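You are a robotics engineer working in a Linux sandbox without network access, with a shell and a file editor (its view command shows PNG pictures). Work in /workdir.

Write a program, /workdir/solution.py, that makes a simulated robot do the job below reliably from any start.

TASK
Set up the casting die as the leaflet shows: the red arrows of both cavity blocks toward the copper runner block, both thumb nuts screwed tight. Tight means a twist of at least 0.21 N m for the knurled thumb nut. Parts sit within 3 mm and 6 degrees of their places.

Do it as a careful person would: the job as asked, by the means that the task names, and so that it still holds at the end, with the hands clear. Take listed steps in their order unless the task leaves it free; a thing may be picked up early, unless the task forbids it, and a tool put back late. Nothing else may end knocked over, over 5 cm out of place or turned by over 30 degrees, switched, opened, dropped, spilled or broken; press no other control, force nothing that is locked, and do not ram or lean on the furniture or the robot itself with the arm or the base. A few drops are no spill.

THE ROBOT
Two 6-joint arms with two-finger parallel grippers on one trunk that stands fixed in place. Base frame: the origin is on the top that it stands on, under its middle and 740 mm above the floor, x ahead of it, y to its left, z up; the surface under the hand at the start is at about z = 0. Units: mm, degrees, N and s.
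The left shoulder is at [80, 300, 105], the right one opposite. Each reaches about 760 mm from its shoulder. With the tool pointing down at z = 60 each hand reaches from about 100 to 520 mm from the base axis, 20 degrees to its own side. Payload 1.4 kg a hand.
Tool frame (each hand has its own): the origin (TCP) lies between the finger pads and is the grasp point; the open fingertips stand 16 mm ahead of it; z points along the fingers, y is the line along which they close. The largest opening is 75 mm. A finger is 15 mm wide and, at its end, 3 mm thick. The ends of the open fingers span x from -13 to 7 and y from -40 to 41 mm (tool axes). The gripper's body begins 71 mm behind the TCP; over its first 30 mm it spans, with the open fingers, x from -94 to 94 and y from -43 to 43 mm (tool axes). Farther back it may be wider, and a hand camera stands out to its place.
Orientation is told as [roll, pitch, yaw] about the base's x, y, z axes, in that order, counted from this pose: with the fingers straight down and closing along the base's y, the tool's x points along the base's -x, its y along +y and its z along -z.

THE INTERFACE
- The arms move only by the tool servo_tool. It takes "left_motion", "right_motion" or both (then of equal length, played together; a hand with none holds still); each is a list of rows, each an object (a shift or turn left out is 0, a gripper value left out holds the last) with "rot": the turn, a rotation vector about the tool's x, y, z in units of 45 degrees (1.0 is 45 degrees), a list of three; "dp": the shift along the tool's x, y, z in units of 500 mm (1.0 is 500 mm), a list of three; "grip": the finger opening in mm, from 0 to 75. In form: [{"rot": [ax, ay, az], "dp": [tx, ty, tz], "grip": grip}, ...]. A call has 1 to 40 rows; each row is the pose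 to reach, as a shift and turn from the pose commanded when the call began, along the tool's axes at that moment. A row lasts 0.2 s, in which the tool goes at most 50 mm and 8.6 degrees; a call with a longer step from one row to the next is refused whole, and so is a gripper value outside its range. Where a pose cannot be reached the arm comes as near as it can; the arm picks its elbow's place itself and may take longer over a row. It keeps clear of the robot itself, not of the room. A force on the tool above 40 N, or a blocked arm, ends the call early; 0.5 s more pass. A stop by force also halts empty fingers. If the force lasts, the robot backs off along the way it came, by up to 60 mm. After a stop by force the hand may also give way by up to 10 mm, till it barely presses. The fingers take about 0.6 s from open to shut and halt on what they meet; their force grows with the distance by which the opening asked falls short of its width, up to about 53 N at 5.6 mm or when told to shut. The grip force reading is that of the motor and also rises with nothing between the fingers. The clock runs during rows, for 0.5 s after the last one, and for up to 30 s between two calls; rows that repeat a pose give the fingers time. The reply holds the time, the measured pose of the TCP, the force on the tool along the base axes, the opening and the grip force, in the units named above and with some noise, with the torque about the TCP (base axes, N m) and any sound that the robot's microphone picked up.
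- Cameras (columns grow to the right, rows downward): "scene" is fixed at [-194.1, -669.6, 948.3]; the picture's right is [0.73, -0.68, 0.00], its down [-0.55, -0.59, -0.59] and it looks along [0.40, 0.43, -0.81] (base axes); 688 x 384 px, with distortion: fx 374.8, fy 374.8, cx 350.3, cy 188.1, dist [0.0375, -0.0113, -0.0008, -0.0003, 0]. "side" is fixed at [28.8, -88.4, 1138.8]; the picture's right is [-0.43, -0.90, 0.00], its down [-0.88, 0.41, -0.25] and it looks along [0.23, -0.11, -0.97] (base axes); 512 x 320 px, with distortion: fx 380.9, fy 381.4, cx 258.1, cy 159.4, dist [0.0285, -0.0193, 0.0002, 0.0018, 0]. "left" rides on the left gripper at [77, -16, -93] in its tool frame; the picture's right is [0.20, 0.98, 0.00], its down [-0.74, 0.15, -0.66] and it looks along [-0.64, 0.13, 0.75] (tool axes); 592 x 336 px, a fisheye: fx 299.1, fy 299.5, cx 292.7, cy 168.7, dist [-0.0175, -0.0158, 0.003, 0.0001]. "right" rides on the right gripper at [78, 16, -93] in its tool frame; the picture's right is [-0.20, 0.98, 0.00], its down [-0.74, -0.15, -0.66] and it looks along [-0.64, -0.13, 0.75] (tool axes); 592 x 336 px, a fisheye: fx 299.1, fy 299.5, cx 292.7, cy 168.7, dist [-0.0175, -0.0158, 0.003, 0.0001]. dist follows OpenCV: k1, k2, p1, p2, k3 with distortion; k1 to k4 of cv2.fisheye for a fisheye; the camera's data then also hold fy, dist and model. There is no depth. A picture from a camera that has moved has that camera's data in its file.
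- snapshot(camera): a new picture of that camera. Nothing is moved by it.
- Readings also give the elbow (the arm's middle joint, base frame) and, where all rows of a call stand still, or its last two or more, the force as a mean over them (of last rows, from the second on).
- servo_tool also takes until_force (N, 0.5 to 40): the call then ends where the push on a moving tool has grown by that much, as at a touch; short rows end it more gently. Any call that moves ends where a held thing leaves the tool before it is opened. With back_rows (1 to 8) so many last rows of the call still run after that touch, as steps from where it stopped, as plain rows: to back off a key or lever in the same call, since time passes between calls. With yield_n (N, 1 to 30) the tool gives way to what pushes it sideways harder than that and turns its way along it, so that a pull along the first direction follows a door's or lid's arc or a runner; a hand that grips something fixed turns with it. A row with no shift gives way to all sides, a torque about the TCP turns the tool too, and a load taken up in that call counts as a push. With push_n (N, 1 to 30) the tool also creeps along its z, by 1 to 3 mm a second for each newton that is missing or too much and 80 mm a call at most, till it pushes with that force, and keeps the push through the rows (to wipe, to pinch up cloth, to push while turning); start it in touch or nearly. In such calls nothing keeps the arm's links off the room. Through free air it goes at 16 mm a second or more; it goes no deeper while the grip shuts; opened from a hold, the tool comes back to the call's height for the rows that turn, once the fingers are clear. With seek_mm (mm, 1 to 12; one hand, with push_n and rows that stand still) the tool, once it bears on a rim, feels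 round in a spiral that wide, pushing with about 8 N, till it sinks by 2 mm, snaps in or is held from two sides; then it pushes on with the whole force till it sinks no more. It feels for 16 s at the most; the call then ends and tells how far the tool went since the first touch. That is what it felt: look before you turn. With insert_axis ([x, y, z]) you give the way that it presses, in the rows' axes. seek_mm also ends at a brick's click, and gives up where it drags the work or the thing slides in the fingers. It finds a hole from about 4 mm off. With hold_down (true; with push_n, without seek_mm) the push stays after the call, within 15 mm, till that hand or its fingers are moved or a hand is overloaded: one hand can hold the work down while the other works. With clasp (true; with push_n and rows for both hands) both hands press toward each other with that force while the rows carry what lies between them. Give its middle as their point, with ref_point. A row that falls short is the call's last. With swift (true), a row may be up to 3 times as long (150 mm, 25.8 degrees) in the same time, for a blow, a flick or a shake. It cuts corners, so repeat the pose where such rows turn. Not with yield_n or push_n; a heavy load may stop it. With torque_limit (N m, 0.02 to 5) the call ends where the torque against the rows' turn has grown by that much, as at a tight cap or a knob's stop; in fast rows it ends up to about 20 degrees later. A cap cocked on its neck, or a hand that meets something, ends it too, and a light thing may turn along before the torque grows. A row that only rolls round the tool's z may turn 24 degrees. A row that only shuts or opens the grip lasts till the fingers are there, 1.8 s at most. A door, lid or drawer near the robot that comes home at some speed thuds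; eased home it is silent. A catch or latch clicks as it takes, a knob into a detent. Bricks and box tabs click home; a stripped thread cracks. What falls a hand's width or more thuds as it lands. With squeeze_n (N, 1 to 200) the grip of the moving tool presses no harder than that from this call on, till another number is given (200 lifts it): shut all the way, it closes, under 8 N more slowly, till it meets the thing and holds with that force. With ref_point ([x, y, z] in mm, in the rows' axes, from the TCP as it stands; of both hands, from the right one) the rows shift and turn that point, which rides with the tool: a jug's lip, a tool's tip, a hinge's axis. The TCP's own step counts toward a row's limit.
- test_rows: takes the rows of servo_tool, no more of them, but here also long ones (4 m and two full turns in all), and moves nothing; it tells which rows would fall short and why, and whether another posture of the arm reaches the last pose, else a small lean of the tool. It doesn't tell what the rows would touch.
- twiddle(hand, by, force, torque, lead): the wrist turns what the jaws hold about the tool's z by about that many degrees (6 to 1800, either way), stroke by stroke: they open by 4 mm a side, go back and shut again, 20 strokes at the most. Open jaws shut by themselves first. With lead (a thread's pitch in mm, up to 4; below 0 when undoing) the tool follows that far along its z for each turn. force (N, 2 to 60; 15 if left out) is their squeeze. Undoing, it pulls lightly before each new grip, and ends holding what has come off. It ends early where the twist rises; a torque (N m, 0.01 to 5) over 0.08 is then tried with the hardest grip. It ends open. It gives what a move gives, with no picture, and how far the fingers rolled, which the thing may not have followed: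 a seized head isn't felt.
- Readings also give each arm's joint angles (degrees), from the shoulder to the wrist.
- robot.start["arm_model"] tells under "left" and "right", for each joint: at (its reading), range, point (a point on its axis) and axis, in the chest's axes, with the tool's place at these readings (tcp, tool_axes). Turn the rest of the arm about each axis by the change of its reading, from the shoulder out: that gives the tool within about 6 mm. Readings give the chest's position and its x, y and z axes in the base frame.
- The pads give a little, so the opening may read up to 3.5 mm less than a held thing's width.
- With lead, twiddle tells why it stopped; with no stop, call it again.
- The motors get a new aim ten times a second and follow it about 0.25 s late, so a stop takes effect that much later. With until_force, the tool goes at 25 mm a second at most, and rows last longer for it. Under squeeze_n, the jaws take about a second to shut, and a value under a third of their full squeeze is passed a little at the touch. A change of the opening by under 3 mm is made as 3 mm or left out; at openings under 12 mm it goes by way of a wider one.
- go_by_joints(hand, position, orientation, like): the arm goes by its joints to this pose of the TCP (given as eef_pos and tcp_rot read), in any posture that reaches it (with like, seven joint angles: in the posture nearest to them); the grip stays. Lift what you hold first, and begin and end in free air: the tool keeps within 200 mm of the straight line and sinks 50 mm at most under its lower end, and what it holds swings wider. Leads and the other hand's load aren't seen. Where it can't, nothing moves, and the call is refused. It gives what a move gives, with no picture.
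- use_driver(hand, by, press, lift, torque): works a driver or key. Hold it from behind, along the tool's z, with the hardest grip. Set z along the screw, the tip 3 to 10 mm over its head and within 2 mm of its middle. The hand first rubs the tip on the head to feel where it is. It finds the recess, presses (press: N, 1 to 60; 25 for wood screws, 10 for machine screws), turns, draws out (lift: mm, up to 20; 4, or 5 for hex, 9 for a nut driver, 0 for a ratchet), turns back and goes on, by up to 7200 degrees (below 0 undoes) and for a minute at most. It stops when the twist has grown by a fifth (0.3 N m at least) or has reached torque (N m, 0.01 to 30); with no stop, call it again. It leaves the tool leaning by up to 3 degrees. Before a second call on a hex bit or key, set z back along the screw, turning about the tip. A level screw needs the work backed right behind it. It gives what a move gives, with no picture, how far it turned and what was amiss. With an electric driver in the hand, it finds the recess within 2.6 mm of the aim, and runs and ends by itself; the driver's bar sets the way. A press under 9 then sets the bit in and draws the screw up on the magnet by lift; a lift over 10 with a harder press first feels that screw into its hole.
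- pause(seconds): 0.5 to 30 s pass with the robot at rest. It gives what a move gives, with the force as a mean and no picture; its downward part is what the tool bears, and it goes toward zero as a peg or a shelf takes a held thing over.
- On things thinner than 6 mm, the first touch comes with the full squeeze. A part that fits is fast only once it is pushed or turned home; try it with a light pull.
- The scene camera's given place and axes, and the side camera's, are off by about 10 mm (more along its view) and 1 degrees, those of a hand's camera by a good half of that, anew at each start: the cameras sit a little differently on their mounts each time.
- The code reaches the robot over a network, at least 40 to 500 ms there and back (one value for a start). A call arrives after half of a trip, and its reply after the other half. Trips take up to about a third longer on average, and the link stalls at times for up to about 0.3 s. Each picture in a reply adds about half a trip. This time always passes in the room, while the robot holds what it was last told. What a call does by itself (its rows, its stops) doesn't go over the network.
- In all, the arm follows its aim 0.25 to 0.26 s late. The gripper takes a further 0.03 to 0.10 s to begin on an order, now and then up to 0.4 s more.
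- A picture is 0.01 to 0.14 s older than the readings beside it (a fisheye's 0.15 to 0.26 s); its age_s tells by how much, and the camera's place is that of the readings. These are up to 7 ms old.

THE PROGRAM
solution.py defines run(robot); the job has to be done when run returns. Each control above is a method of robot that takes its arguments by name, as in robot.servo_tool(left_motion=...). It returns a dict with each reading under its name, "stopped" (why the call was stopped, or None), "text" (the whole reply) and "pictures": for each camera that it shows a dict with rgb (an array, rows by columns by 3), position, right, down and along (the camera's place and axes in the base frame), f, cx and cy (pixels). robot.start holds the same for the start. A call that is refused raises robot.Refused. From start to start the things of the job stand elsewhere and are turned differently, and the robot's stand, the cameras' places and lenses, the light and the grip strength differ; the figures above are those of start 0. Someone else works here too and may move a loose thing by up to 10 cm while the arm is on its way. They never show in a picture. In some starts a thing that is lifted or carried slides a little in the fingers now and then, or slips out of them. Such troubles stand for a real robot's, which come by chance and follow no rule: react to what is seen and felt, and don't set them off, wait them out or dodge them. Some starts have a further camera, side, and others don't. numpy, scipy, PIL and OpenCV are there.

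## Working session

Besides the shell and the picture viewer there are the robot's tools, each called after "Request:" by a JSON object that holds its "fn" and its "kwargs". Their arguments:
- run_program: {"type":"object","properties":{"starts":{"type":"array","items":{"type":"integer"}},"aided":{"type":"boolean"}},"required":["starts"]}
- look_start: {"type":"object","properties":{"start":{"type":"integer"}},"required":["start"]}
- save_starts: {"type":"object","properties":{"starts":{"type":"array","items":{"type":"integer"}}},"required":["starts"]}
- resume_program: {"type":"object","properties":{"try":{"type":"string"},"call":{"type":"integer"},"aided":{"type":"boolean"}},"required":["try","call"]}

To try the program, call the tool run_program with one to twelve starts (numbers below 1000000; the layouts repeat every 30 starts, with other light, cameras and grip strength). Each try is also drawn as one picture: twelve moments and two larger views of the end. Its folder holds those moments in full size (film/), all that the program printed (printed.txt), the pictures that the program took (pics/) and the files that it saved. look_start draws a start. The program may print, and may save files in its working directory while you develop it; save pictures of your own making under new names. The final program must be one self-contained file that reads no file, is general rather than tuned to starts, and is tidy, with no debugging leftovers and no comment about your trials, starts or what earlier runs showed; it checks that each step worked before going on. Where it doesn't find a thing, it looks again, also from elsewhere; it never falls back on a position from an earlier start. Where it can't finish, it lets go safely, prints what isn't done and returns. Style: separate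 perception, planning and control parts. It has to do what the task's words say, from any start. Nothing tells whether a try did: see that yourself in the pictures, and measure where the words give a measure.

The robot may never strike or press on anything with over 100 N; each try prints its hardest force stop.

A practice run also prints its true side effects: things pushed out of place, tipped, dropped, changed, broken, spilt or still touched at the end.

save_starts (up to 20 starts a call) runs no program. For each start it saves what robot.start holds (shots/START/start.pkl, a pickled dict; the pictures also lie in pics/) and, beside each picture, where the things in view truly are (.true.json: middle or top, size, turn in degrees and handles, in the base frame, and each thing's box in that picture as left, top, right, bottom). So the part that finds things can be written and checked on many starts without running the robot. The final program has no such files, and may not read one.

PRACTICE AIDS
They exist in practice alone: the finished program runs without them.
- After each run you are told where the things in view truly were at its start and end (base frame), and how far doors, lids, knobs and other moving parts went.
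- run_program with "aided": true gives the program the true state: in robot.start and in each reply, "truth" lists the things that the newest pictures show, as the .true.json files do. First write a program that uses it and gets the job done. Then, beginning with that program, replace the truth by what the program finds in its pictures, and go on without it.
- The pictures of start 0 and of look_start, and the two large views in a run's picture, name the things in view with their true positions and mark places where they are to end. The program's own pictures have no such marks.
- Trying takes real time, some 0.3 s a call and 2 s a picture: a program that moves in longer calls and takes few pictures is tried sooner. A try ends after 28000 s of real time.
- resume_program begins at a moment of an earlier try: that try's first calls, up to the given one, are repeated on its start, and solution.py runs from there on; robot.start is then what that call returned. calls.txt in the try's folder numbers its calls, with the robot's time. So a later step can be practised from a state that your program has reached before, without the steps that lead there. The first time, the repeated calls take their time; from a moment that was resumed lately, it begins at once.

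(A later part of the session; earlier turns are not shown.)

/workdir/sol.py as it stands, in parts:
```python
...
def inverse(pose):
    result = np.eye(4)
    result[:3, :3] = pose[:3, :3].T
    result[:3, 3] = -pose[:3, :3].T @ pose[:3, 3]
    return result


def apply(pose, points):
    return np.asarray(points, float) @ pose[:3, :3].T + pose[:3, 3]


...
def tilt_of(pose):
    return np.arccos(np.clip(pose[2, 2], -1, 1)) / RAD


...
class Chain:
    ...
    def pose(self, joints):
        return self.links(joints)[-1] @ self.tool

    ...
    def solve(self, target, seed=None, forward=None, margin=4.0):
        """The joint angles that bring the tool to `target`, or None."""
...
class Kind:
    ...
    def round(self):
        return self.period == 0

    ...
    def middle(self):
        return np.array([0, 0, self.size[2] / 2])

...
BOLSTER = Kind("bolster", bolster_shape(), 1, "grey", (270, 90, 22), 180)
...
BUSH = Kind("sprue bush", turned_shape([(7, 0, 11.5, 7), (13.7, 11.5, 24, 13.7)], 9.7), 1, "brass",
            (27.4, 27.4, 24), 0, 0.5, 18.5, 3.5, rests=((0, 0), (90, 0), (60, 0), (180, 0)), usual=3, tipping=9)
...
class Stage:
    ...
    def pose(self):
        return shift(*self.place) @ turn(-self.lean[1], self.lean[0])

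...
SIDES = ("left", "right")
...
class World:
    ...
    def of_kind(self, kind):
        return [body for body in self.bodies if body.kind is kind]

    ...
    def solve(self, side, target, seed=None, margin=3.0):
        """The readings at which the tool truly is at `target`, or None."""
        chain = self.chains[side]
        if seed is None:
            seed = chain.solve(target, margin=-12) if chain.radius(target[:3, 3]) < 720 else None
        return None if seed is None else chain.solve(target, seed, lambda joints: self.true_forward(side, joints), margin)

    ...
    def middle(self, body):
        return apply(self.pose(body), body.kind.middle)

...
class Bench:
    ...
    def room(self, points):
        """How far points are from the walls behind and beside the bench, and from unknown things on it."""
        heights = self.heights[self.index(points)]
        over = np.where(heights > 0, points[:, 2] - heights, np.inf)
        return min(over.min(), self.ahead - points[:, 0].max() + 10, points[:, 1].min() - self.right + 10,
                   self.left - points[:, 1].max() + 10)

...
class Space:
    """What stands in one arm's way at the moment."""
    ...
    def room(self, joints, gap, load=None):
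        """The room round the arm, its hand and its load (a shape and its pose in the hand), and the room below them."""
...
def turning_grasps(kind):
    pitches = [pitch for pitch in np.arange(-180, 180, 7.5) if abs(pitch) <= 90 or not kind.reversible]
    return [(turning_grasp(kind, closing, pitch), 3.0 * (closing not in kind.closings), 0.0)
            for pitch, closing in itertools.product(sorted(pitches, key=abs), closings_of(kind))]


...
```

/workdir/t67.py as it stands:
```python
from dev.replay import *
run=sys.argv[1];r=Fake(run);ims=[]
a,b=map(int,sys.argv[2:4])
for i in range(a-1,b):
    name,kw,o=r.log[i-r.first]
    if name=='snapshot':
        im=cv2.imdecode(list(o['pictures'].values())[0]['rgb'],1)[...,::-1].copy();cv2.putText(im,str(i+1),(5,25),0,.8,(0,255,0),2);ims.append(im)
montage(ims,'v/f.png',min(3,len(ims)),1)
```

```bash
cd /workdir && tail -22 runs/047_start121/trace.txt | cut -c1-200; cat src/32_match.py
```

```text
  1062 look 4 / 4 0.80/0.69   gap 71.6 w 0.0
  1064 look 4 / 4 0.78/0.69   gap 71.6 w 0.0
  1068 look 1 / 1 0.84/0.59 -  [3.4 -0.9 61.4 0.2 -0.3 -0.7] gap 51.9 w 5.0
  1073 look 1 / 1 0.86/0.59 -  [2.5 -1.5 45.9 -8.4 -0.6 -0.1] gap 51.9 w 5.3
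  1076 look 2 / 2 0.87/0.59 0.43/0.10  [1.5 0.0 48.6 -8.7 -0.3 0.1] gap 51.9 w 5.5
  1079 look 2 / 3 0.86/0.59 0.39/0.12  [-0.0 -0.5 53.5 -9.1 0.2 0.2] gap 51.9 w 5.5
    1081 stage [0.5 -0.4 38.0 -9.0 -0.0 0.0] [1.3 -2.2 -4.2]
    1082 stage [0.9 -3.3 39.4 -9.4 -0.0 0.2] [-0.6 0.1 -4.0]
    1083 stage [2.0 -2.4 35.1 -0.8 0.2 0.1] [-3.5 6.7 -5.7]
    1085 stage [1.4 -0.4 17.0 0.0 -0.2 -0.1] [-0.1 0.4 -4.0]
    1087 stage [1.1 -0.9 -0.0 -0.0 -0.4 0.1] [1.5 -3.1 -0.2]
  1088 look 2 / 2 0.66/0.50 0.78/0.15  [0.9 0.5 -0.3 0.1 -0.4 -0.1] gap 51.9 w 5.5
  attempt True [0.0 9.0]
  1092 look 2 / 2 0.82/0.57  [0.3 -0.6 -0.1 0.0 0.1 -0.1] gap 61.9 w 0.0
1117 TAKE sprue bush right pitch 0 tilt 0  cost 8.0 5.6 seat [373.5 -142.2 -0.1]
  1119 look 4 / 4 0.57/1.00   gap 47.8 w 0.0
  1121 look 4 / 4 0.66/1.00   gap 47.8 w 0.0
  1123 look 4 / 4 0.66/1.00   gap 47.8 w 0.0
  1125 look 4 / 4 0.65/1.00   gap 47.8 w 0.0
  1128 STOPPED stopped in row 5 (right hand): the held thing left the tool; the commanded pose is now the measured one
1128 TROUBLE the sprue bush slipped out of the hand
  1135 READ 3 True [('sprue bush', '[359.1 -183.1 13.7]', 90)]
# ======================================================================================
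# Perception: matching a shape to a picture's edges
# ======================================================================================


def narrow_down(merits, covariance):
    """The best of a cloud of guesses round zero, which each of the merit functions narrows down in turn."""
    random, size = np.random.default_rng(0), len(covariance)
    stiffness = np.linalg.inv(covariance)
    guesses = random.normal(size=(1200, size)) @ np.linalg.cholesky(covariance).T
    for merit in merits:
        best = guesses[np.argsort(0.004 * ((guesses @ stiffness) * guesses).sum(axis=1) - merit(guesses))[:50]]
        scatter = np.linalg.cholesky(0.5 * np.cov(best.T) + 1e-4 * covariance)
        guesses = np.vstack([best, np.repeat(best, 15, axis=0) + random.normal(size=(750, size)) @ scatter.T])
    return best[0]


@dataclass
class Match:
    """A shape's pose in the camera's frame, and how well the picture bears it out."""
    view: np.ndarray
    information: np.ndarray
    pull: np.ndarray
    support: float
    seen: float
    count: int
    worth: float                 # about how many independent edge points that is


class Edges:
    """The edges of a shape that a picture shows, and how they move with the shape's pose."""

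    def __init__(self, picture, shape, view, blockers):
        self.picture = picture
        points, tangents = shape.edges(inverse(view)[:3, 3])
        total = len(points)
        seen = picture.shows(picture.project(apply(view, points)))
        for other, other_view in blockers:
            if seen.any():
                relative = apply(inverse(other_view) @ view, points[seen])
                seen[seen] = ~other.hides(relative, inverse(other_view)[:3, 3], grown=-0.3)
        points, tangents = points[seen], tangents[seen]
        self.count, self.seen = len(points), len(points) / max(total, 1)
        self.pixels = picture.project(apply(view, points))
        slopes = np.stack([picture.project(apply(view, points + step)) - self.pixels for step in np.eye(3) * 0.1], 2) * 10
        along = np.einsum("nij,nj->ni", slopes, tangents)
        stretch = np.linalg.norm(along, axis=1) + 1e-9
        self.along = along / stretch[:, None]
        self.across = self.along[:, ::-1] * (1, -1)
        gradient = np.einsum("ni,nij->nj", self.across, slopes)
        self.jacobian = np.hstack([gradient, np.cross(points, gradient) * RAD])
        self.tolerance = np.hypot(0.62, 0.22 * np.linalg.norm(gradient, axis=1))
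        self.worth = np.clip(stretch * 2.5 / 4, 0, 1)

    def profiles(self, image, steps, offsets=0.0):
        across = (np.reshape(offsets, (-1, 1)) + steps)[..., None] * self.across[:, None]
        return sum(self.picture.sample(image, (self.pixels + k * self.along)[:, None] + across, cv2.INTER_CUBIC)
                   for k in (-1, 0, 1)) / 3

    def strengths(self, reach):
        """How much each place across each edge looks like an edge, in half pixels."""
        steps = np.arange(-np.ceil(reach) - 1, np.ceil(reach) + 1.25, 0.5)
        profile = self.profiles(self.picture.tone, steps)
        contrast = np.linalg.norm(profile[:, 2:] - profile[:, :-2], axis=2) / 3 ** 0.5
        peaks = (contrast[:, 1:-1] >= contrast[:, 2:]) & (contrast[:, 1:-1] > contrast[:, :-2])
        return steps[2:-2], np.where(peaks, contrast[:, 1:-1] ** 2 / (contrast[:, 1:-1] ** 2 + 6.0 ** 2), 0)

    def nearest(self, reach):
        """The offset and the strength of the likeliest edge; it is centred in linear light."""
        steps, strengths = self.strengths(reach)
        best = (strengths * np.exp(-0.5 * (steps / (0.6 * reach)) ** 2)).argmax(axis=1)
        offsets, fine = steps[best], np.arange(-2.5, 2.75, 0.5)
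        profile = self.profiles(self.picture.light, fine, offsets)
        rise = profile[:, 2:] - profile[:, :-2]
        rise = np.maximum((rise * rise[:, 4:5]).sum(axis=2), 0) ** 2
        centre = np.zeros(self.count)
        for _ in range(3):
            weights = rise * np.exp(-0.5 * ((fine[1:-1] - centre[:, None]) / 1.3) ** 2)
            centre = weights @ fine[1:-1] / (weights.sum(axis=1) + 1e-20)
        return offsets + centre, strengths[np.arange(self.count), best]

    def spread(self, covariance):
        """How many pixels the edges may be off."""
        return np.sqrt(np.percentile(np.einsum("ni,ij,nj->n", self.jacobian, covariance, self.jacobian), 90))

    def search(self, covariance, most=24.0):
        """The twist that lays the most edges on edges."""
        reach = min(most, 3 * self.spread(covariance) + 2)
        steps, strengths = self.strengths(reach)

        def merit(tolerance, guesses):
            near = np.exp(-0.5 * ((steps[:, None] - steps) / tolerance) ** 2)
            scores = np.pad((strengths[:, :, None] * near.astype(np.float32)).max(axis=1), ((0, 0), (1, 1)))
            places = np.round((guesses @ self.jacobian.T - steps[0]) * 2 + 1).astype(int).clip(0, len(steps) + 1)
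            return scores[np.arange(self.count), places] @ self.worth / self.worth.sum()

        return narrow_down([partial(merit, tolerance) for tolerance in np.geomspace(max(reach / 5, 1.0), 0.7, 5)], covariance)


def match_shape(picture, shape, expected, covariance, blockers=(), start=None, within=None):
    """Fits a shape that is expected at a pose in the camera's frame; None if too little of it shows.

    With `start` no search is needed; `within` says that the outline is right to so many pixels.
    """
    covariance = covariance + np.eye(6) * 1e-4
    view = expected if start is None else start
    edges = Edges(picture, shape, view, blockers)
    if edges.count < 12:
        return None
    stiffness = np.linalg.inv(covariance)
    doubt = covariance
    if within:
        doubt = np.linalg.inv(stiffness + edges.jacobian.T @ edges.jacobian / edges.count / within ** 2)
    if start is None and edges.spread(doubt) > 0.9:
        view = view @ from_twist(edges.search(doubt))
    for reach in (3.0, 2.0, 2.0):
        edges = Edges(picture, shape, view, blockers)
        if edges.count < 12:
            return None
        offsets, strengths = edges.nearest(reach)
        prior, step = to_twist(inverse(view) @ expected), np.zeros(6)
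        for _ in range(4):
            misfit = offsets - edges.jacobian @ step
            weights = edges.worth * strengths / (1 + (misfit / (reach / 4)) ** 2) ** 2
            weights = weights / edges.tolerance ** 2 / (1 + weights.sum() / 150)
            information = edges.jacobian.T @ (edges.jacobian * weights[:, None])
            pull = edges.jacobian.T @ (weights * offsets)
            step = np.linalg.solve(information + stiffness, pull + stiffness @ prior)
        view = view @ from_twist(step)
    support = (strengths * np.exp(-0.5 * (misfit / edges.tolerance) ** 2)) @ edges.worth / edges.worth.sum()
    return Match(view, information, pull - information @ step, support, edges.seen, edges.count, edges.worth.sum())
```

```bash
cd /workdir && ls runs/047_start121 | grep "ck_" | grep -v look | tr '\n' ' '; cat dev/dbg.py | head -90; python3 t67.py 047_start121 1125 1136
```

```text
ck_1040.pkl ck_1092.pkl ck_1135.pkl ck_122.pkl ck_328.pkl ck_382.pkl ck_526.pkl ck_627.pkl ck_662.pkl ck_798.pkl ck_82.pkl ck_887.pkl ck_985.pkl ck_r1129.pkl ck_r621.pkl ck_t1128.pkl ck_t620.pkl def _wrap(cls,name,after):
    f=getattr(cls,name)
    def g(s,*a,**k):
        r=f(s,*a,**k);after(s,r,*a,**k);return r
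    setattr(cls,name,g)
def _n(): return _R[0].base+len(_R[0].log)
def _fl(x): return '['+' '.join(f'{v:.1f}' for v in x)+']'
_cur=[None]
def _look(s,r,*b):
    if b: draw(s,str(_n()),b)
    L(' ',_n(),'look',sum(r.values()),'/',len(r),' '.join(_ms.get(k,'-') for k in b),'MISS' if b and not r.get(b[0]) else '',_fl(_cur[0].offset()) if _cur[0] else '',f'gap {s.arm.gap} w {s.arm.weight:.1f}')
_ms={}
def _m(s,r,p,b): _ms[b]=f'{r.support:.2f}/{r.seen:.2f}' if r else '-'
_wrap(Eyes,'match',_m)
_hl=Hand.look
def _pre(s,*b):
    f=io.BytesIO();_P(f).dump((0,(s.world,s.side,s.arm.posture,s.arm.gap,b)));open(f'ck_look{_n()+1}.pkl','wb').write(_zl.compress(f.getvalue(),1))
    return _hl(s,*b)
import io,re
Hand.look=_pre
_wrap(Hand,'look',_look)
def _ease(s,r,*a,**k):
    if _cur[0] and 'push' in k: L('   ',_n(),'stage',_fl(_cur[0].offset()),_fl(s.arm.force))
_wrap(Hand,'ease',_ease)
def _init(s,r,*a): _cur[0]=s
_wrap(Fitting,'__init__',_init)
_take=Hand.take
def _t(s,m):
    _cur[0]=None;L(_n(),'TAKE',m.body.kind.name,m.side,'pitch',round(180-tilt_of(m.grasp)),'tilt',round(tilt_of(s.world.pose(m.body))),'ASKEW'*bool(m.askew),'cost',round(m.cost,1),round(m.strain,1),'seat' if m.seat else 'relay',_fl(s.world.pose(m.body)[:3,3]));_take(s,m)
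Hand.take=_t
_wrap(Fitting,'attempt',lambda s,r,st:L('  attempt',r,_fl(st[0].lean)))
def L(*a):
    with open('trace.txt','a') as f: print(*a,file=f)
_job=[None]
def _hook(cls,name):
    f=getattr(cls,name)
    def g(s,*a,**k):
        _job[0]=s;s.planner.known={};save(s,str(_n()));return f(s,*a,**k)
    setattr(cls,name,g)
_hook(Job,'loose')
_rc=Job.recover
def _recover(s,t):
    _cur[0]=None;L(_n(),'TROUBLE',t);print('  at',_n());s.planner.known={};save((s,t),'t'+str(_n()));return _rc(s,t)
Job.recover=_recover
_wrap(Screwing,'turn',lambda s,r,p:L('   ',_n(),'turn',len(p),r and round(r,2),'h',round(s.height,1),s.arm.torque[2],s.arm.squeeze))
_wrap(Screwing,'__init__',lambda *a:_cur.__setitem__(0,None))
_wrap(Screwing,'tighten',lambda s,r:L(_n(),'TIGHT',round(s.twist,2)))
_wrap(Hand,'put_down',lambda s,r,m:L(' ',_n(),'PUT',bool(r),_fl(m.goal[:3,3]),round(tilt_of(m.goal))))
def _found(s,r,p,strays=(),near=None,fallen=False):
    if strays: L(' ',_n(),'READ',len(p),fallen,[(b.kind.name,_fl(s.world.middle(b)),round(tilt_of(s.world.pose(b)))) for b in r])
_wrap(Scout,'read',_found)
_rf=Scout.refind
def _refind(s,b):
    _cur[0]=None;save((_job[0],b),'r'+str(_n()));return _rf(s,b)
Scout.refind=_refind
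_call=Arm.call
def _c(s,*a,**k):
    _call(s,*a,**k)
    if s.reply['stopped']: L(' ',_n(),'STOPPED',s.reply['stopped'])
    m=re.search(r'out of reach.*?\((.*?)\)',s.reply['text'])
    if m: L(' ',_n(),'SHORT',m[1][:90])
    for l in s.reply['text'].split('\n'):
        if re.search('sound|heard|thud|click',l): L(' ',_n(),'SOUND',l[:90])
Arm.call=_c
```

View /workdir/v/f.png

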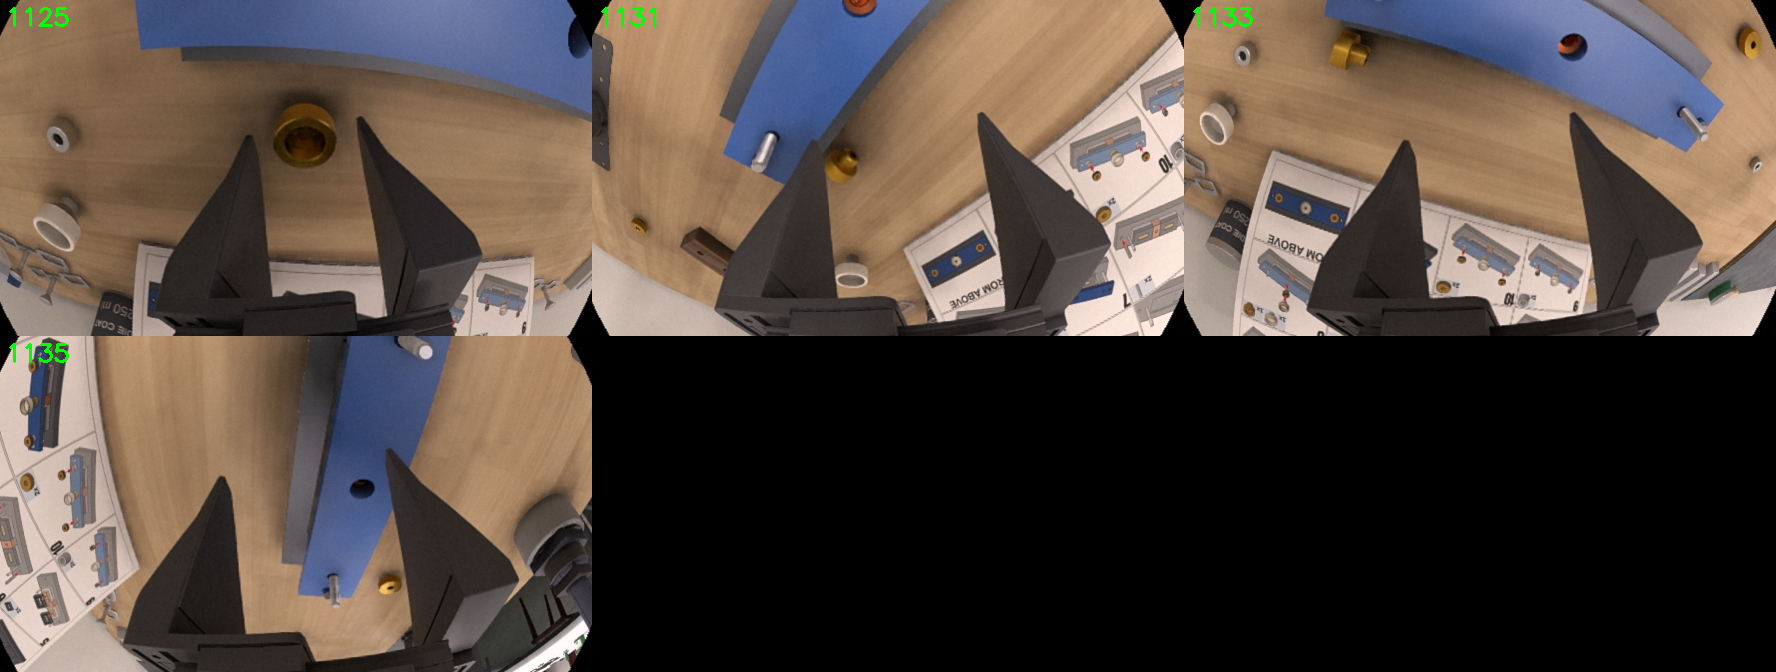

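```bash
cd /workdir && cat t64.py; cat > t79.py <<'E'
from dev.replay import *
r,job=at('047_start121',1135);W=job.world;P=job.planner;P.hampering=lambda *a:0
b=W.of_kind(BUSH)[0];pose=W.pose(b);print(W.middle(b).round(1),pose[:3,2].round(2));die=W.pose(W.of_kind(BOLSTER)[0]);print(apply(inverse(die),W.middle(b)).round(1),(inverse(die)@pose)[:3,2].round(2))
for side in SIDES:
  sp=Space(W,job.scout.bench,side,b,P.parked)
  for g,_,_ in turning_grasps(BUSH):
    for s in BUSH.spins:
      t=pose@s@g
      if abs(t[2,1])<0.55 and t[2,2]<-0.6:
        j=W.solve(side,t,None,margin=4.5)
        if j is not None: print(side,'lean',round(np.degrees(np.arcsin(t[2,1]))),'pitch',round(np.degrees(np.arcsin(t[2,0]))),'grasp',round(180-tilt_of(g)),np.round(sp.room(j,38.4),1),j.round())
E
OMP_NUM_THREADS=1 python3 t79.py | head -70
```

```text
from t20 import *
def one(a):
    s,ki,rest,seed=a;k=(LOOSE+(PILLAR,))[ki];rng=np.random.default_rng(seed)
    arms,W,B,parked=fake(s);P=Planner(W,B,parked,lambda *a:0.)
    bs=W.of_kind(k)
    if not bs: return None
    b=bs[0]
    for o in bs[1:]: W.bodies.remove(o)
    m=W.middle(b);yaw=rng.uniform(0,360)
    xy=m[:2]+(rng.normal(0,8,2) if k is not PILLAR else (0,-55*np.sign(m[1])))
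    W.put(b,k.resting(rest,*xy,yaw));steps=[x for x in leaflet() if x[0].kind is k];t=time.process_time()
    return f"{s} {rest} {xy.round()} {yaw:.0f}: "+virtual(W,B,parked,P,steps,verbose=True)+f' {time.process_time()-t:.0f}s'
if __name__=='__main__':
    from multiprocessing import Pool
    rng=np.random.default_rng(int(sys.argv[1]));jobs=[]
    for ki,k in enumerate(LOOSE+(PILLAR,)):
        for rest in k.rests:
            if any(rest):
                for n in range(int(sys.argv[2])): jobs.append((int(rng.choice([1,4,5,7,11,13,19,20,21,24,27])),ki,rest,int(rng.integers(1e6))))
    for o in Pool(2).imap(one,jobs): print(o,flush=True)
[ 359.1 -183.1   13.7] [-0.07 -1.    0.  ]
[-124.9  -67.3   13.6] [-1.    0.07  0.  ]
left lean 30 pitch -6 grasp 98 [-11.   1.] [ 67.  69.  25.  66. 111. -33.]
left lean 30 pitch -13 grasp 105 [-19.2   0.3] [ 66.  54.  54.  45. 106. -36.]
left lean 15 pitch -22 grasp 112 [-9.   4.3] [ 60.  55.  48.  51.  87. -36.]
left lean 30 pitch -19 grasp 112 [-20.1  -0.6] [ 65.  46.  70.  30. 101. -39.]
left lean 0 pitch -30 grasp 120 [-1.6  8.9] [ 55.  61.  37.  59.  69. -35.]
left lean 15 pitch -29 grasp 120 [-9.6  3.4] [ 59.  47.  65.  37.  82. -37.]
left lean 30 pitch -26 grasp 120 [-18.1  -1.4] [ 63.  41.  81.  18.  95. -41.]
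left lean 0 pitch -38 grasp 128 [-1.8  8. ] [ 53.  51.  58.  42.  64. -34.]
left lean 15 pitch -36 grasp 128 [-10.2   2.5] [ 57.  42.  77.  24.  76. -38.]
left lean 30 pitch -32 grasp 128 [-14.4  -2.2] [ 61.  37.  91.   7.  88. -43.]
left lean 0 pitch -45 grasp 135 [-1.9  7.2] [ 52.  45.  72.  28.  59. -32.]
left lean 15 pitch -43 grasp 135 [-10.9   1.7] [ 55.  38.  86.  12.  71. -37.]
left lean 30 pitch -38 grasp 135 [-12.7  -2.9] [ 59.  35.  98.  -4.  82. -44.]
left lean -15 pitch -43 grasp 135 [-0.8  1.7] [ 48.  56.  52.  45.  48. -29.]
left lean 0 pitch -53 grasp 142 [-4.1  0.7] [ 50.  42.  82.  13.  54. -30.]
right lean 0 pitch 52 grasp 38 [-10.8 -11.1] [-12.  26. 125.  41.  37.  74.]
right lean 0 pitch -52 grasp 38 [-2.5  1.4] [ -1.  12. 124.  42.  37. -88.]
right lean 0 pitch 45 grasp 45 [-2.5  5.3] [ -9.  22. 125.  41.  45.  79.]
right lean 15 pitch 43 grasp 45 [-2.2 -7.4] [-10.  15. 136.  22.  43.  78.]
right lean 30 pitch 38 grasp 45 [ -2.2 -18.6] [-10.  11. 147.   1.  42.  78.]
right lean -30 pitch 38 grasp 45 [ -9.8 -18.6] [ -9.  39. 103.  74.  47.  81.]
right lean -15 pitch 43 grasp 45 [-7.2 -7.4] [ -9.  30. 114.  58.  46.  80.]
right lean 30 pitch -38 grasp 45 [-0.5 -2.8] [  1.  36.  92.  80.  42. -86.]
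right lean 15 pitch -43 grasp 45 [-1.2  1.9] [  2.  23. 107.  61.  43. -85.]
right lean 0 pitch -45 grasp 45 [-2.5  7.3] [  3.  10. 123.  43.  45. -84.]
right lean -15 pitch -43 grasp 45 [-5.8  1.9] [  4.  -1. 137.  23.  47. -83.]
right lean -30 pitch -38 grasp 45 [-7.2 -2.8] [  6. -10. 152.   2.  50. -83.]
right lean 0 pitch 37 grasp 52 [-2.5  7.6] [ -7.  18. 125.  42.  52.  83.]
right lean 15 pitch 36 grasp 52 [-3.5  2.1] [ -7.  10. 137.  23.  51.  83.]
right lean 30 pitch 32 grasp 52 [-3.7 -4.3] [ -7.   4. 149.   1.  50.  83.]
right lean -30 pitch 32 grasp 52 [-6.3 -4.3] [ -6.  38. 100.  76.  53.  84.]
right lean -15 pitch 36 grasp 52 [-1.2  2.1] [ -7.  27. 112.  60.  53.  83.]
right lean 30 pitch -32 grasp 52 [-0.4 -2.6] [  5.  37.  89.  81.  48. -84.]
right lean 15 pitch -36 grasp 52 [-1.2  2.1] [  6.  22. 105.  62.  50. -81.]
right lean 0 pitch -37 grasp 52 [-2.5  7.6] [  7.   9. 121.  44.  53. -80.]
right lean -15 pitch -36 grasp 52 [-7.7  2.1] [  9.  -2. 136.  25.  56. -78.]
right lean -30 pitch -32 grasp 52 [-9.2 -2.6] [ 12. -12. 151.   4.  61. -78.]
right lean 0 pitch 30 grasp 60 [-2.5  7.9] [ -4.  15. 124.  44.  59.  87.]
right lean 15 pitch 29 grasp 60 [-3.4  2.4] [ -4.   5. 137.  25.  60.  87.]
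right lean 30 pitch 26 grasp 60 [-5.1 -2.3] [ -3.  -1. 150.   3.  60.  87.]
right lean -30 pitch 26 grasp 60 [-0.3 -2.3] [-4. 37. 97. 79. 59. 87.]
right lean -15 pitch 29 grasp 60 [-1.1  2.4] [ -4.  25. 110.  62.  59.  87.]
right lean 30 pitch -26 grasp 60 [-0.3 -2.3] [  8.  38.  85.  83.  54. -81.]
right lean 15 pitch -29 grasp 60 [-1.1  2.4] [  9.  23. 102.  64.  57. -78.]
right lean 0 pitch -30 grasp 60 [-2.5  7.9] [ 11.  10. 118.  46.  61. -76.]
right lean -15 pitch -29 grasp 60 [-7.7  2.4] [ 14.  -3. 134.  27.  65. -74.]
right lean -30 pitch -26 grasp 60 [-10.5  -2.3] [ 17. -12. 149.   7.  72. -74.]
right lean 0 pitch 22 grasp 68 [-2.5  8.4] [ -0.  12. 122.  46.  67.  91.]
right lean 15 pitch 22 grasp 68 [-3.4  2.9] [  1.   2. 137.  27.  68.  91.]
right lean 30 pitch 19 grasp 68 [-4.9 -1.9] [  1.  -6. 151.   6.  70.  91.]
right lean -30 pitch 19 grasp 68 [-0.2 -1.9] [-1. 37. 94. 81. 65. 89.]
right lean -15 pitch 22 grasp 68 [-1.1  2.9] [ -1.  24. 108.  64.  66.  90.]
right lean 15 pitch -22 grasp 68 [-1.1  2.9] [ 13.  24.  99.  67.  63. -75.]
right lean 0 pitch -22 grasp 68 [-2.5  8.4] [ 15.  11. 116.  48.  68. -73.]
right lean -15 pitch -22 grasp 68 [-8.4  2.9] [ 19.  -1. 132.  29.  74. -71.]
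right lean -30 pitch -19 grasp 68 [-10.5  -1.9] [ 23. -11. 147.  10.  82. -70.]
right lean 0 pitch 15 grasp 75 [-2.5  8.9] [  4.  11. 120.  49.  75.  95.]
right lean 15 pitch 14 grasp 75 [-3.7  3.4] [  5.  -0. 135.  30.  77.  96.]
right lean 30 pitch 13 grasp 75 [-4.7 -1.4] [  7.  -9. 150.   9.  80.  96.]
right lean -15 pitch 14 grasp 75 [-0.8  3.4] [  3.  24. 105.  67.  73.  93.]
right lean 15 pitch -14 grasp 75 [-0.8  3.4] [ 17.  26.  96.  69.  70. -73.]
right lean 0 pitch -15 grasp 75 [-2.5  8.9] [ 20.  13. 113.  51.  76. -69.]
right lean -15 pitch -14 grasp 75 [-8.5  3.4] [ 23.   1. 128.  33.  83. -67.]
right lean -30 pitch -13 grasp 75 [-11.1  -1.4] [ 28.  -8. 143.  13.  92. -66.]
right lean 0 pitch 7 grasp 82 [-2.5  9.5] [  8.  11. 118.  52.  82.  98.]
right lean 15 pitch 7 grasp 82 [-4.2  4. ] [ 10.  -1. 133.  33.  86. 100.]
right lean 30 pitch 6 grasp 82 [-6.  -0.9] [ 13. -11. 148.  14.  91. 101.]
right lean -15 pitch 7 grasp 82 [-0.3  4. ] [  6.  24. 102.  70.  79.  97.]
```

```bash
cd /workdir && sed -n 150,260p src/22_shapes.py; cat src/00_head.py
```

```text
        shape.circle(4.8, 12, x=side * STUD_X)
    return shape


def copper_shape():
    shape = Shape()
    shape.block(14, 25, 38)
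    shape.circle(4.6, 38)
    for x in (-14, 14):
        shape.loop([(x, *(2.8 * heading(angle) + (0, 25))) for angle in range(0, 360, 60)])
    shape.box(-14, 14, -25, 25, 0, 38)
    return shape


ARROW_SPOTS = np.array([[28.0, 16.5, 20.0], [28.0, -16.5, 20.0]])


def cavity_shape():
    shape = Shape()
    shape.block(34.9, 24.7, 20)
    shape.rectangle(-19, 19, 8, 17.8)
    shape.frame(34.9, 24.7, 19, 8, 0, 17.8)
    shape.frame(34.9, 24.7, 25, 16, 0, 20)
    shape.box(-34.9, 34.9, -24.7, 24.7, 0, 12)
    return shape


def core_shape():
    shape = Shape()
    shape.rectangle(-18.7, 18.7, 7.7, 0)
    shape.rectangle(-18.7, 18.7, 7.7, 17.5)
    shape.rectangle(-17.2, 17.2, 6.2, 19)
    for x, y in itertools.product((-18.7, 18.7), (-7.7, 7.7)):
        shape.line((x, y, 0), (x, y, 17.5))
    shape.solid([(sx * x, sy * y, z) for sx in (1, -1) for sy in (1, -1)
                 for x, y, z in ((18.7, 7.7, 0), (18.7, 7.7, 17.5), (17.2, 6.2, 19))])
    return shape


def cover_shape():
    shape = Shape()
    shape.block(34.55, 24.9, 12)
    shape.rectangle(-19.2, 19.2, 8.2, 12)
    shape.rectangle(-19.2, 19.2, 8.2, 0)
    shape.frame(34.55, 24.9, 19.2, 8.2, 0, 12)
    return shape


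def turned_shape(steps, *bores):
    """A round part from its steps (radius, foot, top, radius at the top) and its bore's radii at top and foot."""
    shape = Shape()
    for radius, z0, z1, top_radius in steps:
        shape.drum(radius, z0, z1, top_radius=top_radius)
    for radius, z in {(r, z) for r0, z0, z1, r1 in steps for r, z in ((r0, z0), (r1, z1))}:
        shape.circle(radius, z)
    for radius, z in zip(bores, (steps[-1][2], 0)):
        shape.circle(radius, z)
    return shape


OPEN, FINGERTIP = 75.0, 15.7
FINGER_BACK = np.array([[6.67, 2.88, 15.36], [6.81, 7.55, -11.87], [6.91, 25.95, -56.09]])
FINGER_PAD = np.array([[6.58, 0.05, 15.75], [-4.35, -0.04, 15.6], [-17.18, 0.02, 1.8], [-72.06, 3.55, -59.98]])


def finger_shape(gap, eye):
    """The two fingers in the tool's frame, with the edges of their outlines as seen from `eye`."""
    shape = Shape()
    for side in (1, -1):
        back, pad = ((points + (0, gap / 2, 0)) * (1, side, 1) for points in (FINGER_BACK, FINGER_PAD))
        outline = [*back[::-1], *(pad if side * eye[1] < gap / 2 - 4 else pad[:1])]
        for start, end in zip(outline, outline[1:]):
            shape.line(start + (end - start) * 0.05, end - (end - start) * 0.05, spacing=4)
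        for corners in ([(6.7, 3, FINGERTIP), (-4.4, 3, FINGERTIP), (6.8, 7.6, -12), (-30, 7.6, -12)],
                        [(6.8, 7.6, -12), (-30, 7.6, -12), (7, 27, -55), (7, 27, -70), (-80, 27, -70)]):
            corners = np.vstack([corners, np.array(corners) * (1, 0, 1)])
            shape.solid((corners + (0, gap / 2, 0)) * (1, side, 1))
    shape.box(-94, 20, -70, 70, -101, -68)
    return shape


@lru_cache
def hand_shape(gap):
    """The fingers, the gripper's body and its camera."""
    shape = Shape()
    for corners in finger_shape(gap, (0, 0, 0)).pieces[:-1]:
        shape.solid(corners)
    shape.box(-94, 20, -50, 50, -140, -71)
    shape.box(20, 36, -40, 40, -140, -76)
    shape.solid([(x, y, z) for y in (-32, 32) for x, z in ((20, -140), (20, -110), (84, -81), (102, -99), (86, -118))])
    return shape


def mast_shape():
    shape = Shape()
    shape.drum(60, 0, 60)
    shape.drum(42, 60, 115)
    shape.solid([(*(30 * heading(angle) + (x, 0)), z) for angle in range(0, 360, 45) for x, z in ((0, 115), (-120, 600))])
    return shape


FOOT_PLATE = np.array([36, 100])    # half its size


def trunk_shape(feet):
    """The robot's mast and the feet of its arms."""
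    shape = mast_shape()
    for x, y, _ in feet:
        shape.box(x - FOOT_PLATE[0], x + FOOT_PLATE[0], y - FOOT_PLATE[1], y + FOOT_PLATE[1], 0, 6)
        shape.drum(36, 0, 120, x, y)
    return shape
"""Sets up the casting die as the leaflet shows, with two soft-jointed arms and their hand cameras.

The file has these parts:
  geometry    poses and twists
  models      the shapes of the parts and of the hand, the arm's kinematics
  perception  finding things in pictures; one filter that holds their places and the arms' errors
  planning    grasps, free paths and places to put a part down
  control     moving the arms in spite of their friction, gripping, fitting and screwing
  job         the leaflet's steps, each one checked

Units are mm, degrees and N. Poses are 4 x 4 matrices; a twist is a shift and a rotation vector.
"""
import contextlib
import itertools
import re
from dataclasses import dataclass, replace
from functools import cached_property, lru_cache, partial

import cv2
import numpy as np
from scipy.spatial import ConvexHull
from scipy.spatial.distance import cdist
from scipy.spatial.transform import Rotation


class Trouble(Exception):
    """A step did not go as planned; `lost` is a body whose place is no longer known."""
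    gravity = 1.0

    def __init__(self, message, lost=None):
        super().__init__(message)
        self.lost = lost


class Barred(Trouble):
    """There is no room for a move, or the robot's guard against meeting itself doesn't allow it."""
    gravity = 0.25


class Stuck(Trouble):
    """A trouble that another try would not mend."""
```

```bash
cd /workdir && cat t20.py; cat src/60_arm.py
```

```text
from t15 import *
def fake(s):
    st=pickle.load(open(f'shots/{s}/start.pkl','rb'));arms,W=setup(st)
    T={}
    for f in sorted(glob.glob(f'shots/{s}/pics/*true.json')):
        for t in json.load(open(f))['things']: T[(t['name'],tuple(t['centre']))]=t
    for t in T.values():
        k=NAME[t['name']];pose=shift(*t['centre'])@turn(z=t['yaw'])@turn(y=t['tilt'] if t['tilt']>10 else 0)@shift(*-k.middle)
        if k is BOLSTER: pose[2,3]=0
        if k is STAND: pose[2,3]=0
        W.add(k,pose)
    if not W.of_kind(BOLSTER): W.add(BOLSTER,flat(*pickle.load(open('v/bol.pkl','rb'))[s],-90))
    if not W.of_kind(STAND) and len(W.of_kind(PILLAR))==2:
        a,b=sorted((W.pose(x)[:3,3] for x in W.of_kind(PILLAR)),key=lambda p:p[0]);d=(b-a)/length(b-a)
        W.add(STAND,flat(*(a+85*d)[:2],np.arctan2(d[1],d[0])/RAD))
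    bo=W.pose(W.of_kind(BOLSTER)[0])[:3,3]
    B=Bench();d=B.cells-bo;B.wood=(abs(d[...,1])<700)&(d[...,0]<435)&(d[...,0]>-395);B.other=~B.wood
    leaf=(abs(d[...,1])<200)&(d[...,0]>225);B.wood&=~leaf;B.other|=leaf;B.top=B.wood;B.find_clutter(W);B.ahead=bo[0]+435;B.left=bo[1]+700;B.right=bo[1]-700
    parked={}
    for a in arms.values(): W.set_posture(a.side,a.chain.solve(a.chain.polar(0,170,150)),np.zeros(6))
    for s_,a in arms.items():
        ps=[a.chain.solve(a.chain.polar(v[0]*(1 if s_=='left' else -1),170,150)) for v in PARKINGS];sp=Space(W,B,s_)
        parked[s_]=max(ps,key=lambda j:sp.room(j,OPEN)[0])
    for s_ in SIDES: W.set_posture(s_,parked[s_],np.zeros(6))
    return arms,W,B,parked
exec(open('dev/virt.py').read())
def one(s):
    arms,W,B,parked=fake(s);P=Planner(W,B,parked,lambda *a:0.);t=time.process_time()
    o=virtual(W,B,parked,P,leaflet())
    return f"{s} {time.process_time()-t:.0f}s {o}"
if __name__=='__main__':
    from multiprocessing import Pool
    for o in Pool(2).imap(one,map(int,sys.argv[1:])): print(o,flush=True)
# ======================================================================================
# Control: one arm
# ======================================================================================

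DITHER = np.array([0.55, 1.25, -1.05, 0.7, 0.9, 0.85])
DROOP = np.array([0.0, 0.22, 0.15, 0, 0, 0])
STIFFNESS = np.array([80, 80, 80, 10, 10, 10]) * RAD    # N m a degree
JOINT_FRICTION_TORQUE = 0.06                            # what the reading shows of it in a roll, N m
FULL_SQUEEZE = 200
MOST_ROWS = 40
DOWN = np.array([0.0, 0.0, -1.0])


class Arm:
    """Plays joint paths through servo_tool and keeps track of what was commanded.

    `aim` is the last command and `goal` the readings that it was meant to bring about. They differ
    by how far the joints give way to the load's `weight`, to a `push`, and by their `droop`.
    After a move that fell short the arm is `adrift`: its last command is known only roughly.
    """

    def __init__(self, robot, side):
        self.robot, self.side = robot, side
        self.chain = Chain(robot.start, side)
        self.read(robot.start)
        self.aim, self.goal, self.droop = self.joints.copy(), self.joints.copy(), DROOP.copy()
        self.push, self.adrift = np.zeros(3), False
        self.tested = []
        self.bear(0.0)

    def call(self, control, **arguments):
        try:
            self.read(getattr(self.robot, control)(**arguments))
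        except self.robot.Refused as refusal:
            self.goal = self.joints.copy()
            raise Trouble(f"a move of the {self.side} arm was refused: {refusal}") from refusal

    def read(self, reply):
        """Takes in a reply. The joint angles and the tool's pose are rounded, so both are used."""
        joints = np.array(reply[f"{self.side}_joint angles"])[MOVING_JOINTS]
        self.reading = shift(*reply[f"{self.side}_eef_pos"])
        self.reading[:3, :3] = Rotation.from_euler("xyz", reply[f"{self.side}_tcp_rot"], degrees=True).as_matrix()
        self.reading = self.reading @ TOOL_DOWN
        pose, twists = self.chain.forward(joints)
        weights = np.array([0.5, 0.5, 0.5, 1, 1, 1])
        design = np.vstack([adjoint(inverse(pose)) @ twists * weights[:, None], np.eye(6)])
        misfit = np.concatenate([to_twist(inverse(pose) @ self.reading) * weights, np.zeros(6)])
        self.joints = joints + np.linalg.lstsq(design, misfit, rcond=None)[0]
        self.gap, self.squeeze = reply[f"{self.side}_finger_gap"], reply[f"{self.side}_finger_force"]
        self.force, self.torque = reply[f"{self.side}_contact_force"], reply[f"{self.side}_ft_torque"]
        self.reply = reply

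    @property
    def posture(self):
        """The joint angles, and how far each trails its command."""
        return self.joints.copy(), self.goal - self.joints

    def bear(self, weight, point=(0, 0, 0)):
        """Tells about what the load weighs, and where its foot is in the tool's frame."""
        self.weight, self.weight_doubt, self.point = weight, (0.3 * weight) ** 2, point

    def give(self, joints, force):
        """How far the joints give way to a force on the load."""
        pose, twists = self.chain.forward(joints)
        moments = twists[:3] / RAD + np.cross(twists[3:].T, apply(pose, self.point)).T
        return force @ moments / 1000 / STIFFNESS

    def command_for(self, joints, push):
        return joints - self.droop + self.give(joints, push - self.weight * DOWN)

    def learn(self):
        """Puts what the arm lacks after coming to rest in free air down to its load and its droop."""
        lack, pattern = self.joints - self.goal, self.give(self.joints, DOWN)
        gain = pattern / (0.25 * FRICTION_LAG) ** 2
        self.weight_doubt /= 1 + self.weight_doubt * gain @ pattern
        more = self.weight_doubt * gain @ lack
        self.weight += more
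        self.droop += 0.2 * (lack - more * pattern)

    def jump(self, joints):
        """Goes by go_by_joints, after which the commanded pose is known again."""
        aim = joints - DROOP + self.give(joints, -self.weight * DOWN)
        target = self.chain.pose(aim)
        angles = Rotation.from_matrix((target @ TOOL_DOWN)[:3, :3]).as_euler("xyz", degrees=True)
        self.call("go_by_joints", hand=self.side, position=target[:3, 3].tolist(), orientation=angles.tolist(),
                  like=np.insert(aim, 2, 0.0).tolist())
        self.aim, self.goal, self.droop = aim, np.array(joints), DROOP.copy()
        self.push, self.adrift = np.zeros(3), False

    def realign(self):
        """To be called in free air. That the robot has cut a command short may show only in where the arm comes to rest."""
        slack = FRICTION_LAG + 1.1 + 0.4 * np.abs(self.give(self.goal, self.weight * DOWN))
        if self.adrift or np.any(np.abs(self.joints - self.goal) > slack) or np.abs(self.droop - DROOP).max() > 0.55:
            with contextlib.suppress(Trouble):
                self.jump(self.goal)

    def rows(self, path, grip=None):
        start, twists = inverse(self.chain.pose(self.aim)), [np.zeros(6)]
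        for joints in path:
            twist = to_twist(start @ self.chain.pose(joints))
            if length(twist[3:] - twists[-1][3:]) > 180:
                twist[3:] *= 1 - 360 / length(twist[3:])
            twists.append(twist)
        extra = {} if grip is None else {"grip": float(np.clip(grip, 0, OPEN))}
        return [{"dp": (twist[:3] / 500).tolist(), "rot": (twist[3:] / 45).tolist(), **extra} for twist in twists[1:]]

    def near_itself(self, joints):
        """Whether the robot's guard against meeting itself may be in the way at a posture."""
        place = self.chain.pose(joints)[:2, 3]
        return joints[2] > 112 or length(place) < 200 or length(place - self.chain.foot[:2] * (1, -1)) < 330

    def test(self, path):
        """The indices of the rows that would fall short, and whether the last one can't be reached at all."""
        if not any(map(self.near_itself, path)):
            return [], False
        picked = np.unique(np.linspace(0, len(path) - 1, MOST_ROWS).round().astype(int))
        text = self.robot.test_rows(**{f"{self.side}_motion": self.rows(np.array(path)[picked])})["text"]
        short = re.search(r"short: row ([\d, ]+)", text)
        return [picked[int(number) - 1] for number in re.findall(r"\d+", short[1])] if short else [], "no clear" in text

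    def known_hampering(self, joints, gap):
        """What the guard is known to cost at a posture with the fingers this far open, or None."""
        costs = (cost for other, width, cost in self.tested if np.abs(other - joints).max() < 1.5 and abs(width - gap) < 4)
        return next(costs, None) if self.near_itself(joints) else 0.0

    def hampering(self, joints):
        """What the guard costs at a posture with the fingers as they are: nothing, some if it cuts the tremor, or inf."""
        cost = self.known_hampering(joints, self.gap)
        if cost is None:
            way = [raised(self.aim, 0.5), *np.linspace(raised(self.aim, 1), raised(joints, 1), 12),
                   *(raised(joints, share) for share in (0.7, 0.4, 0.2, 0.1))]
            wide, narrow = ([joints + size * DITHER, joints, joints - size * DITHER, joints] for size in (2.5, 1.1))
            short, barred = self.test([self.command_for(row, np.zeros(3)) for row in way + narrow + wide])
            astray = short and short[0] < len(way) - 3
            cost = np.inf if barred or (short and not astray and short[0] < len(way + narrow)) else 2.0 * bool(short)
            self.tested.append((joints, self.gap, cost))
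        return cost

    def play(self, path, grip=None, **options):
        """Commands these postures, one a row unless that is too far; returns whether all of them were played."""
        path = [joints for start, end in zip([self.aim, *path], path) for joints in self.chain.steps(start, end, 49)]
        for first in range(0, len(path), MOST_ROWS):
            piece = path[first:first + MOST_ROWS]
            self.call("servo_tool", **{f"{self.side}_motion": self.rows(piece, grip)}, **options)
            if self.reply["stopped"]:
                self.aim, self.goal = self.joints.copy(), self.joints.copy()
                return False
            if "out of reach" in self.reply["text"]:
                self.aim, self.goal, self.adrift = self.command_for(self.joints, self.push), self.joints.copy(), True
                raise Barred(f"the {self.side} arm fell short of a pose")
            self.aim = np.array(piece[-1])
        return True

    def play_any(self, paths, goal, push, grip, **options):
        """Plays the first of these paths to a goal that the robot would finish."""
        for path in paths:
            short, barred = self.test(path)
            if barred:
                break
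            if not short:
                self.goal, self.push = np.array(goal), np.array(push, float)
                return self.play(path, grip, **options)
        raise Barred(f"the {self.side} arm would meet the robot itself")

    def path_by(self, corners, push=(0, 0, 0), stride=30):
        """The commands for going briskly by these postures; each joint is led by as much as its friction holds it back."""
        path = []
        for start, end in zip([self.goal, *corners], corners):
            lead = np.clip((end - start) / 0.5, -1, 1) * FRICTION_LAG * 0.9
            path += [self.command_for(joints, np.array(push)) + lead for joints in self.chain.steps(start, end, stride)]
        return path + path[-1:] * 4

    def travel(self, corners, grip=None, push=(0, 0, 0), stride=30):
        return self.play_any([self.path_by(corners, push, stride)], corners[-1], push, grip)

    def creep(self, corners, stride=2.5, shake=1.7, fading=12, push=(0, 0, 0), stay=0, grip=None, **options):
        """Goes slowly by these postures while a small tremor, which fades at the end, undoes the friction.

        Meanwhile the push changes to `push`; then the tremor goes on for `stay` rows.
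        """
        path, goal = [], [self.goal, *corners][-1]
        for start, end in zip([self.goal, *corners], corners):
            path += list(self.chain.steps(start, end, stride))
        path += [goal] * max(int(length(self.push - push) / 1.5) + 1 - len(path), 0)
        path = [self.command_for(*row) for row in zip(path, np.linspace(self.push, push, len(path) + 1)[1:])]
        sizes = np.concatenate([np.full(len(path) + stay, shake), np.linspace(shake, 0.6, fading), [0] * (1 + 2 * (0 < fading < 8))])
        path += path[-1:] * (len(sizes) - len(path))
        tremors = (np.outer(np.minimum(sizes, most) * (-1) ** np.arange(len(sizes)), DITHER) for most in (shake, 1.3, 0.8, 0))
        return self.play_any((path + tremor for tremor in tremors), goal, push, grip, **options)

    def grip(self, opening, squeeze=FULL_SQUEEZE):
        return self.play([self.aim] * 2, opening, squeeze_n=squeeze)
```

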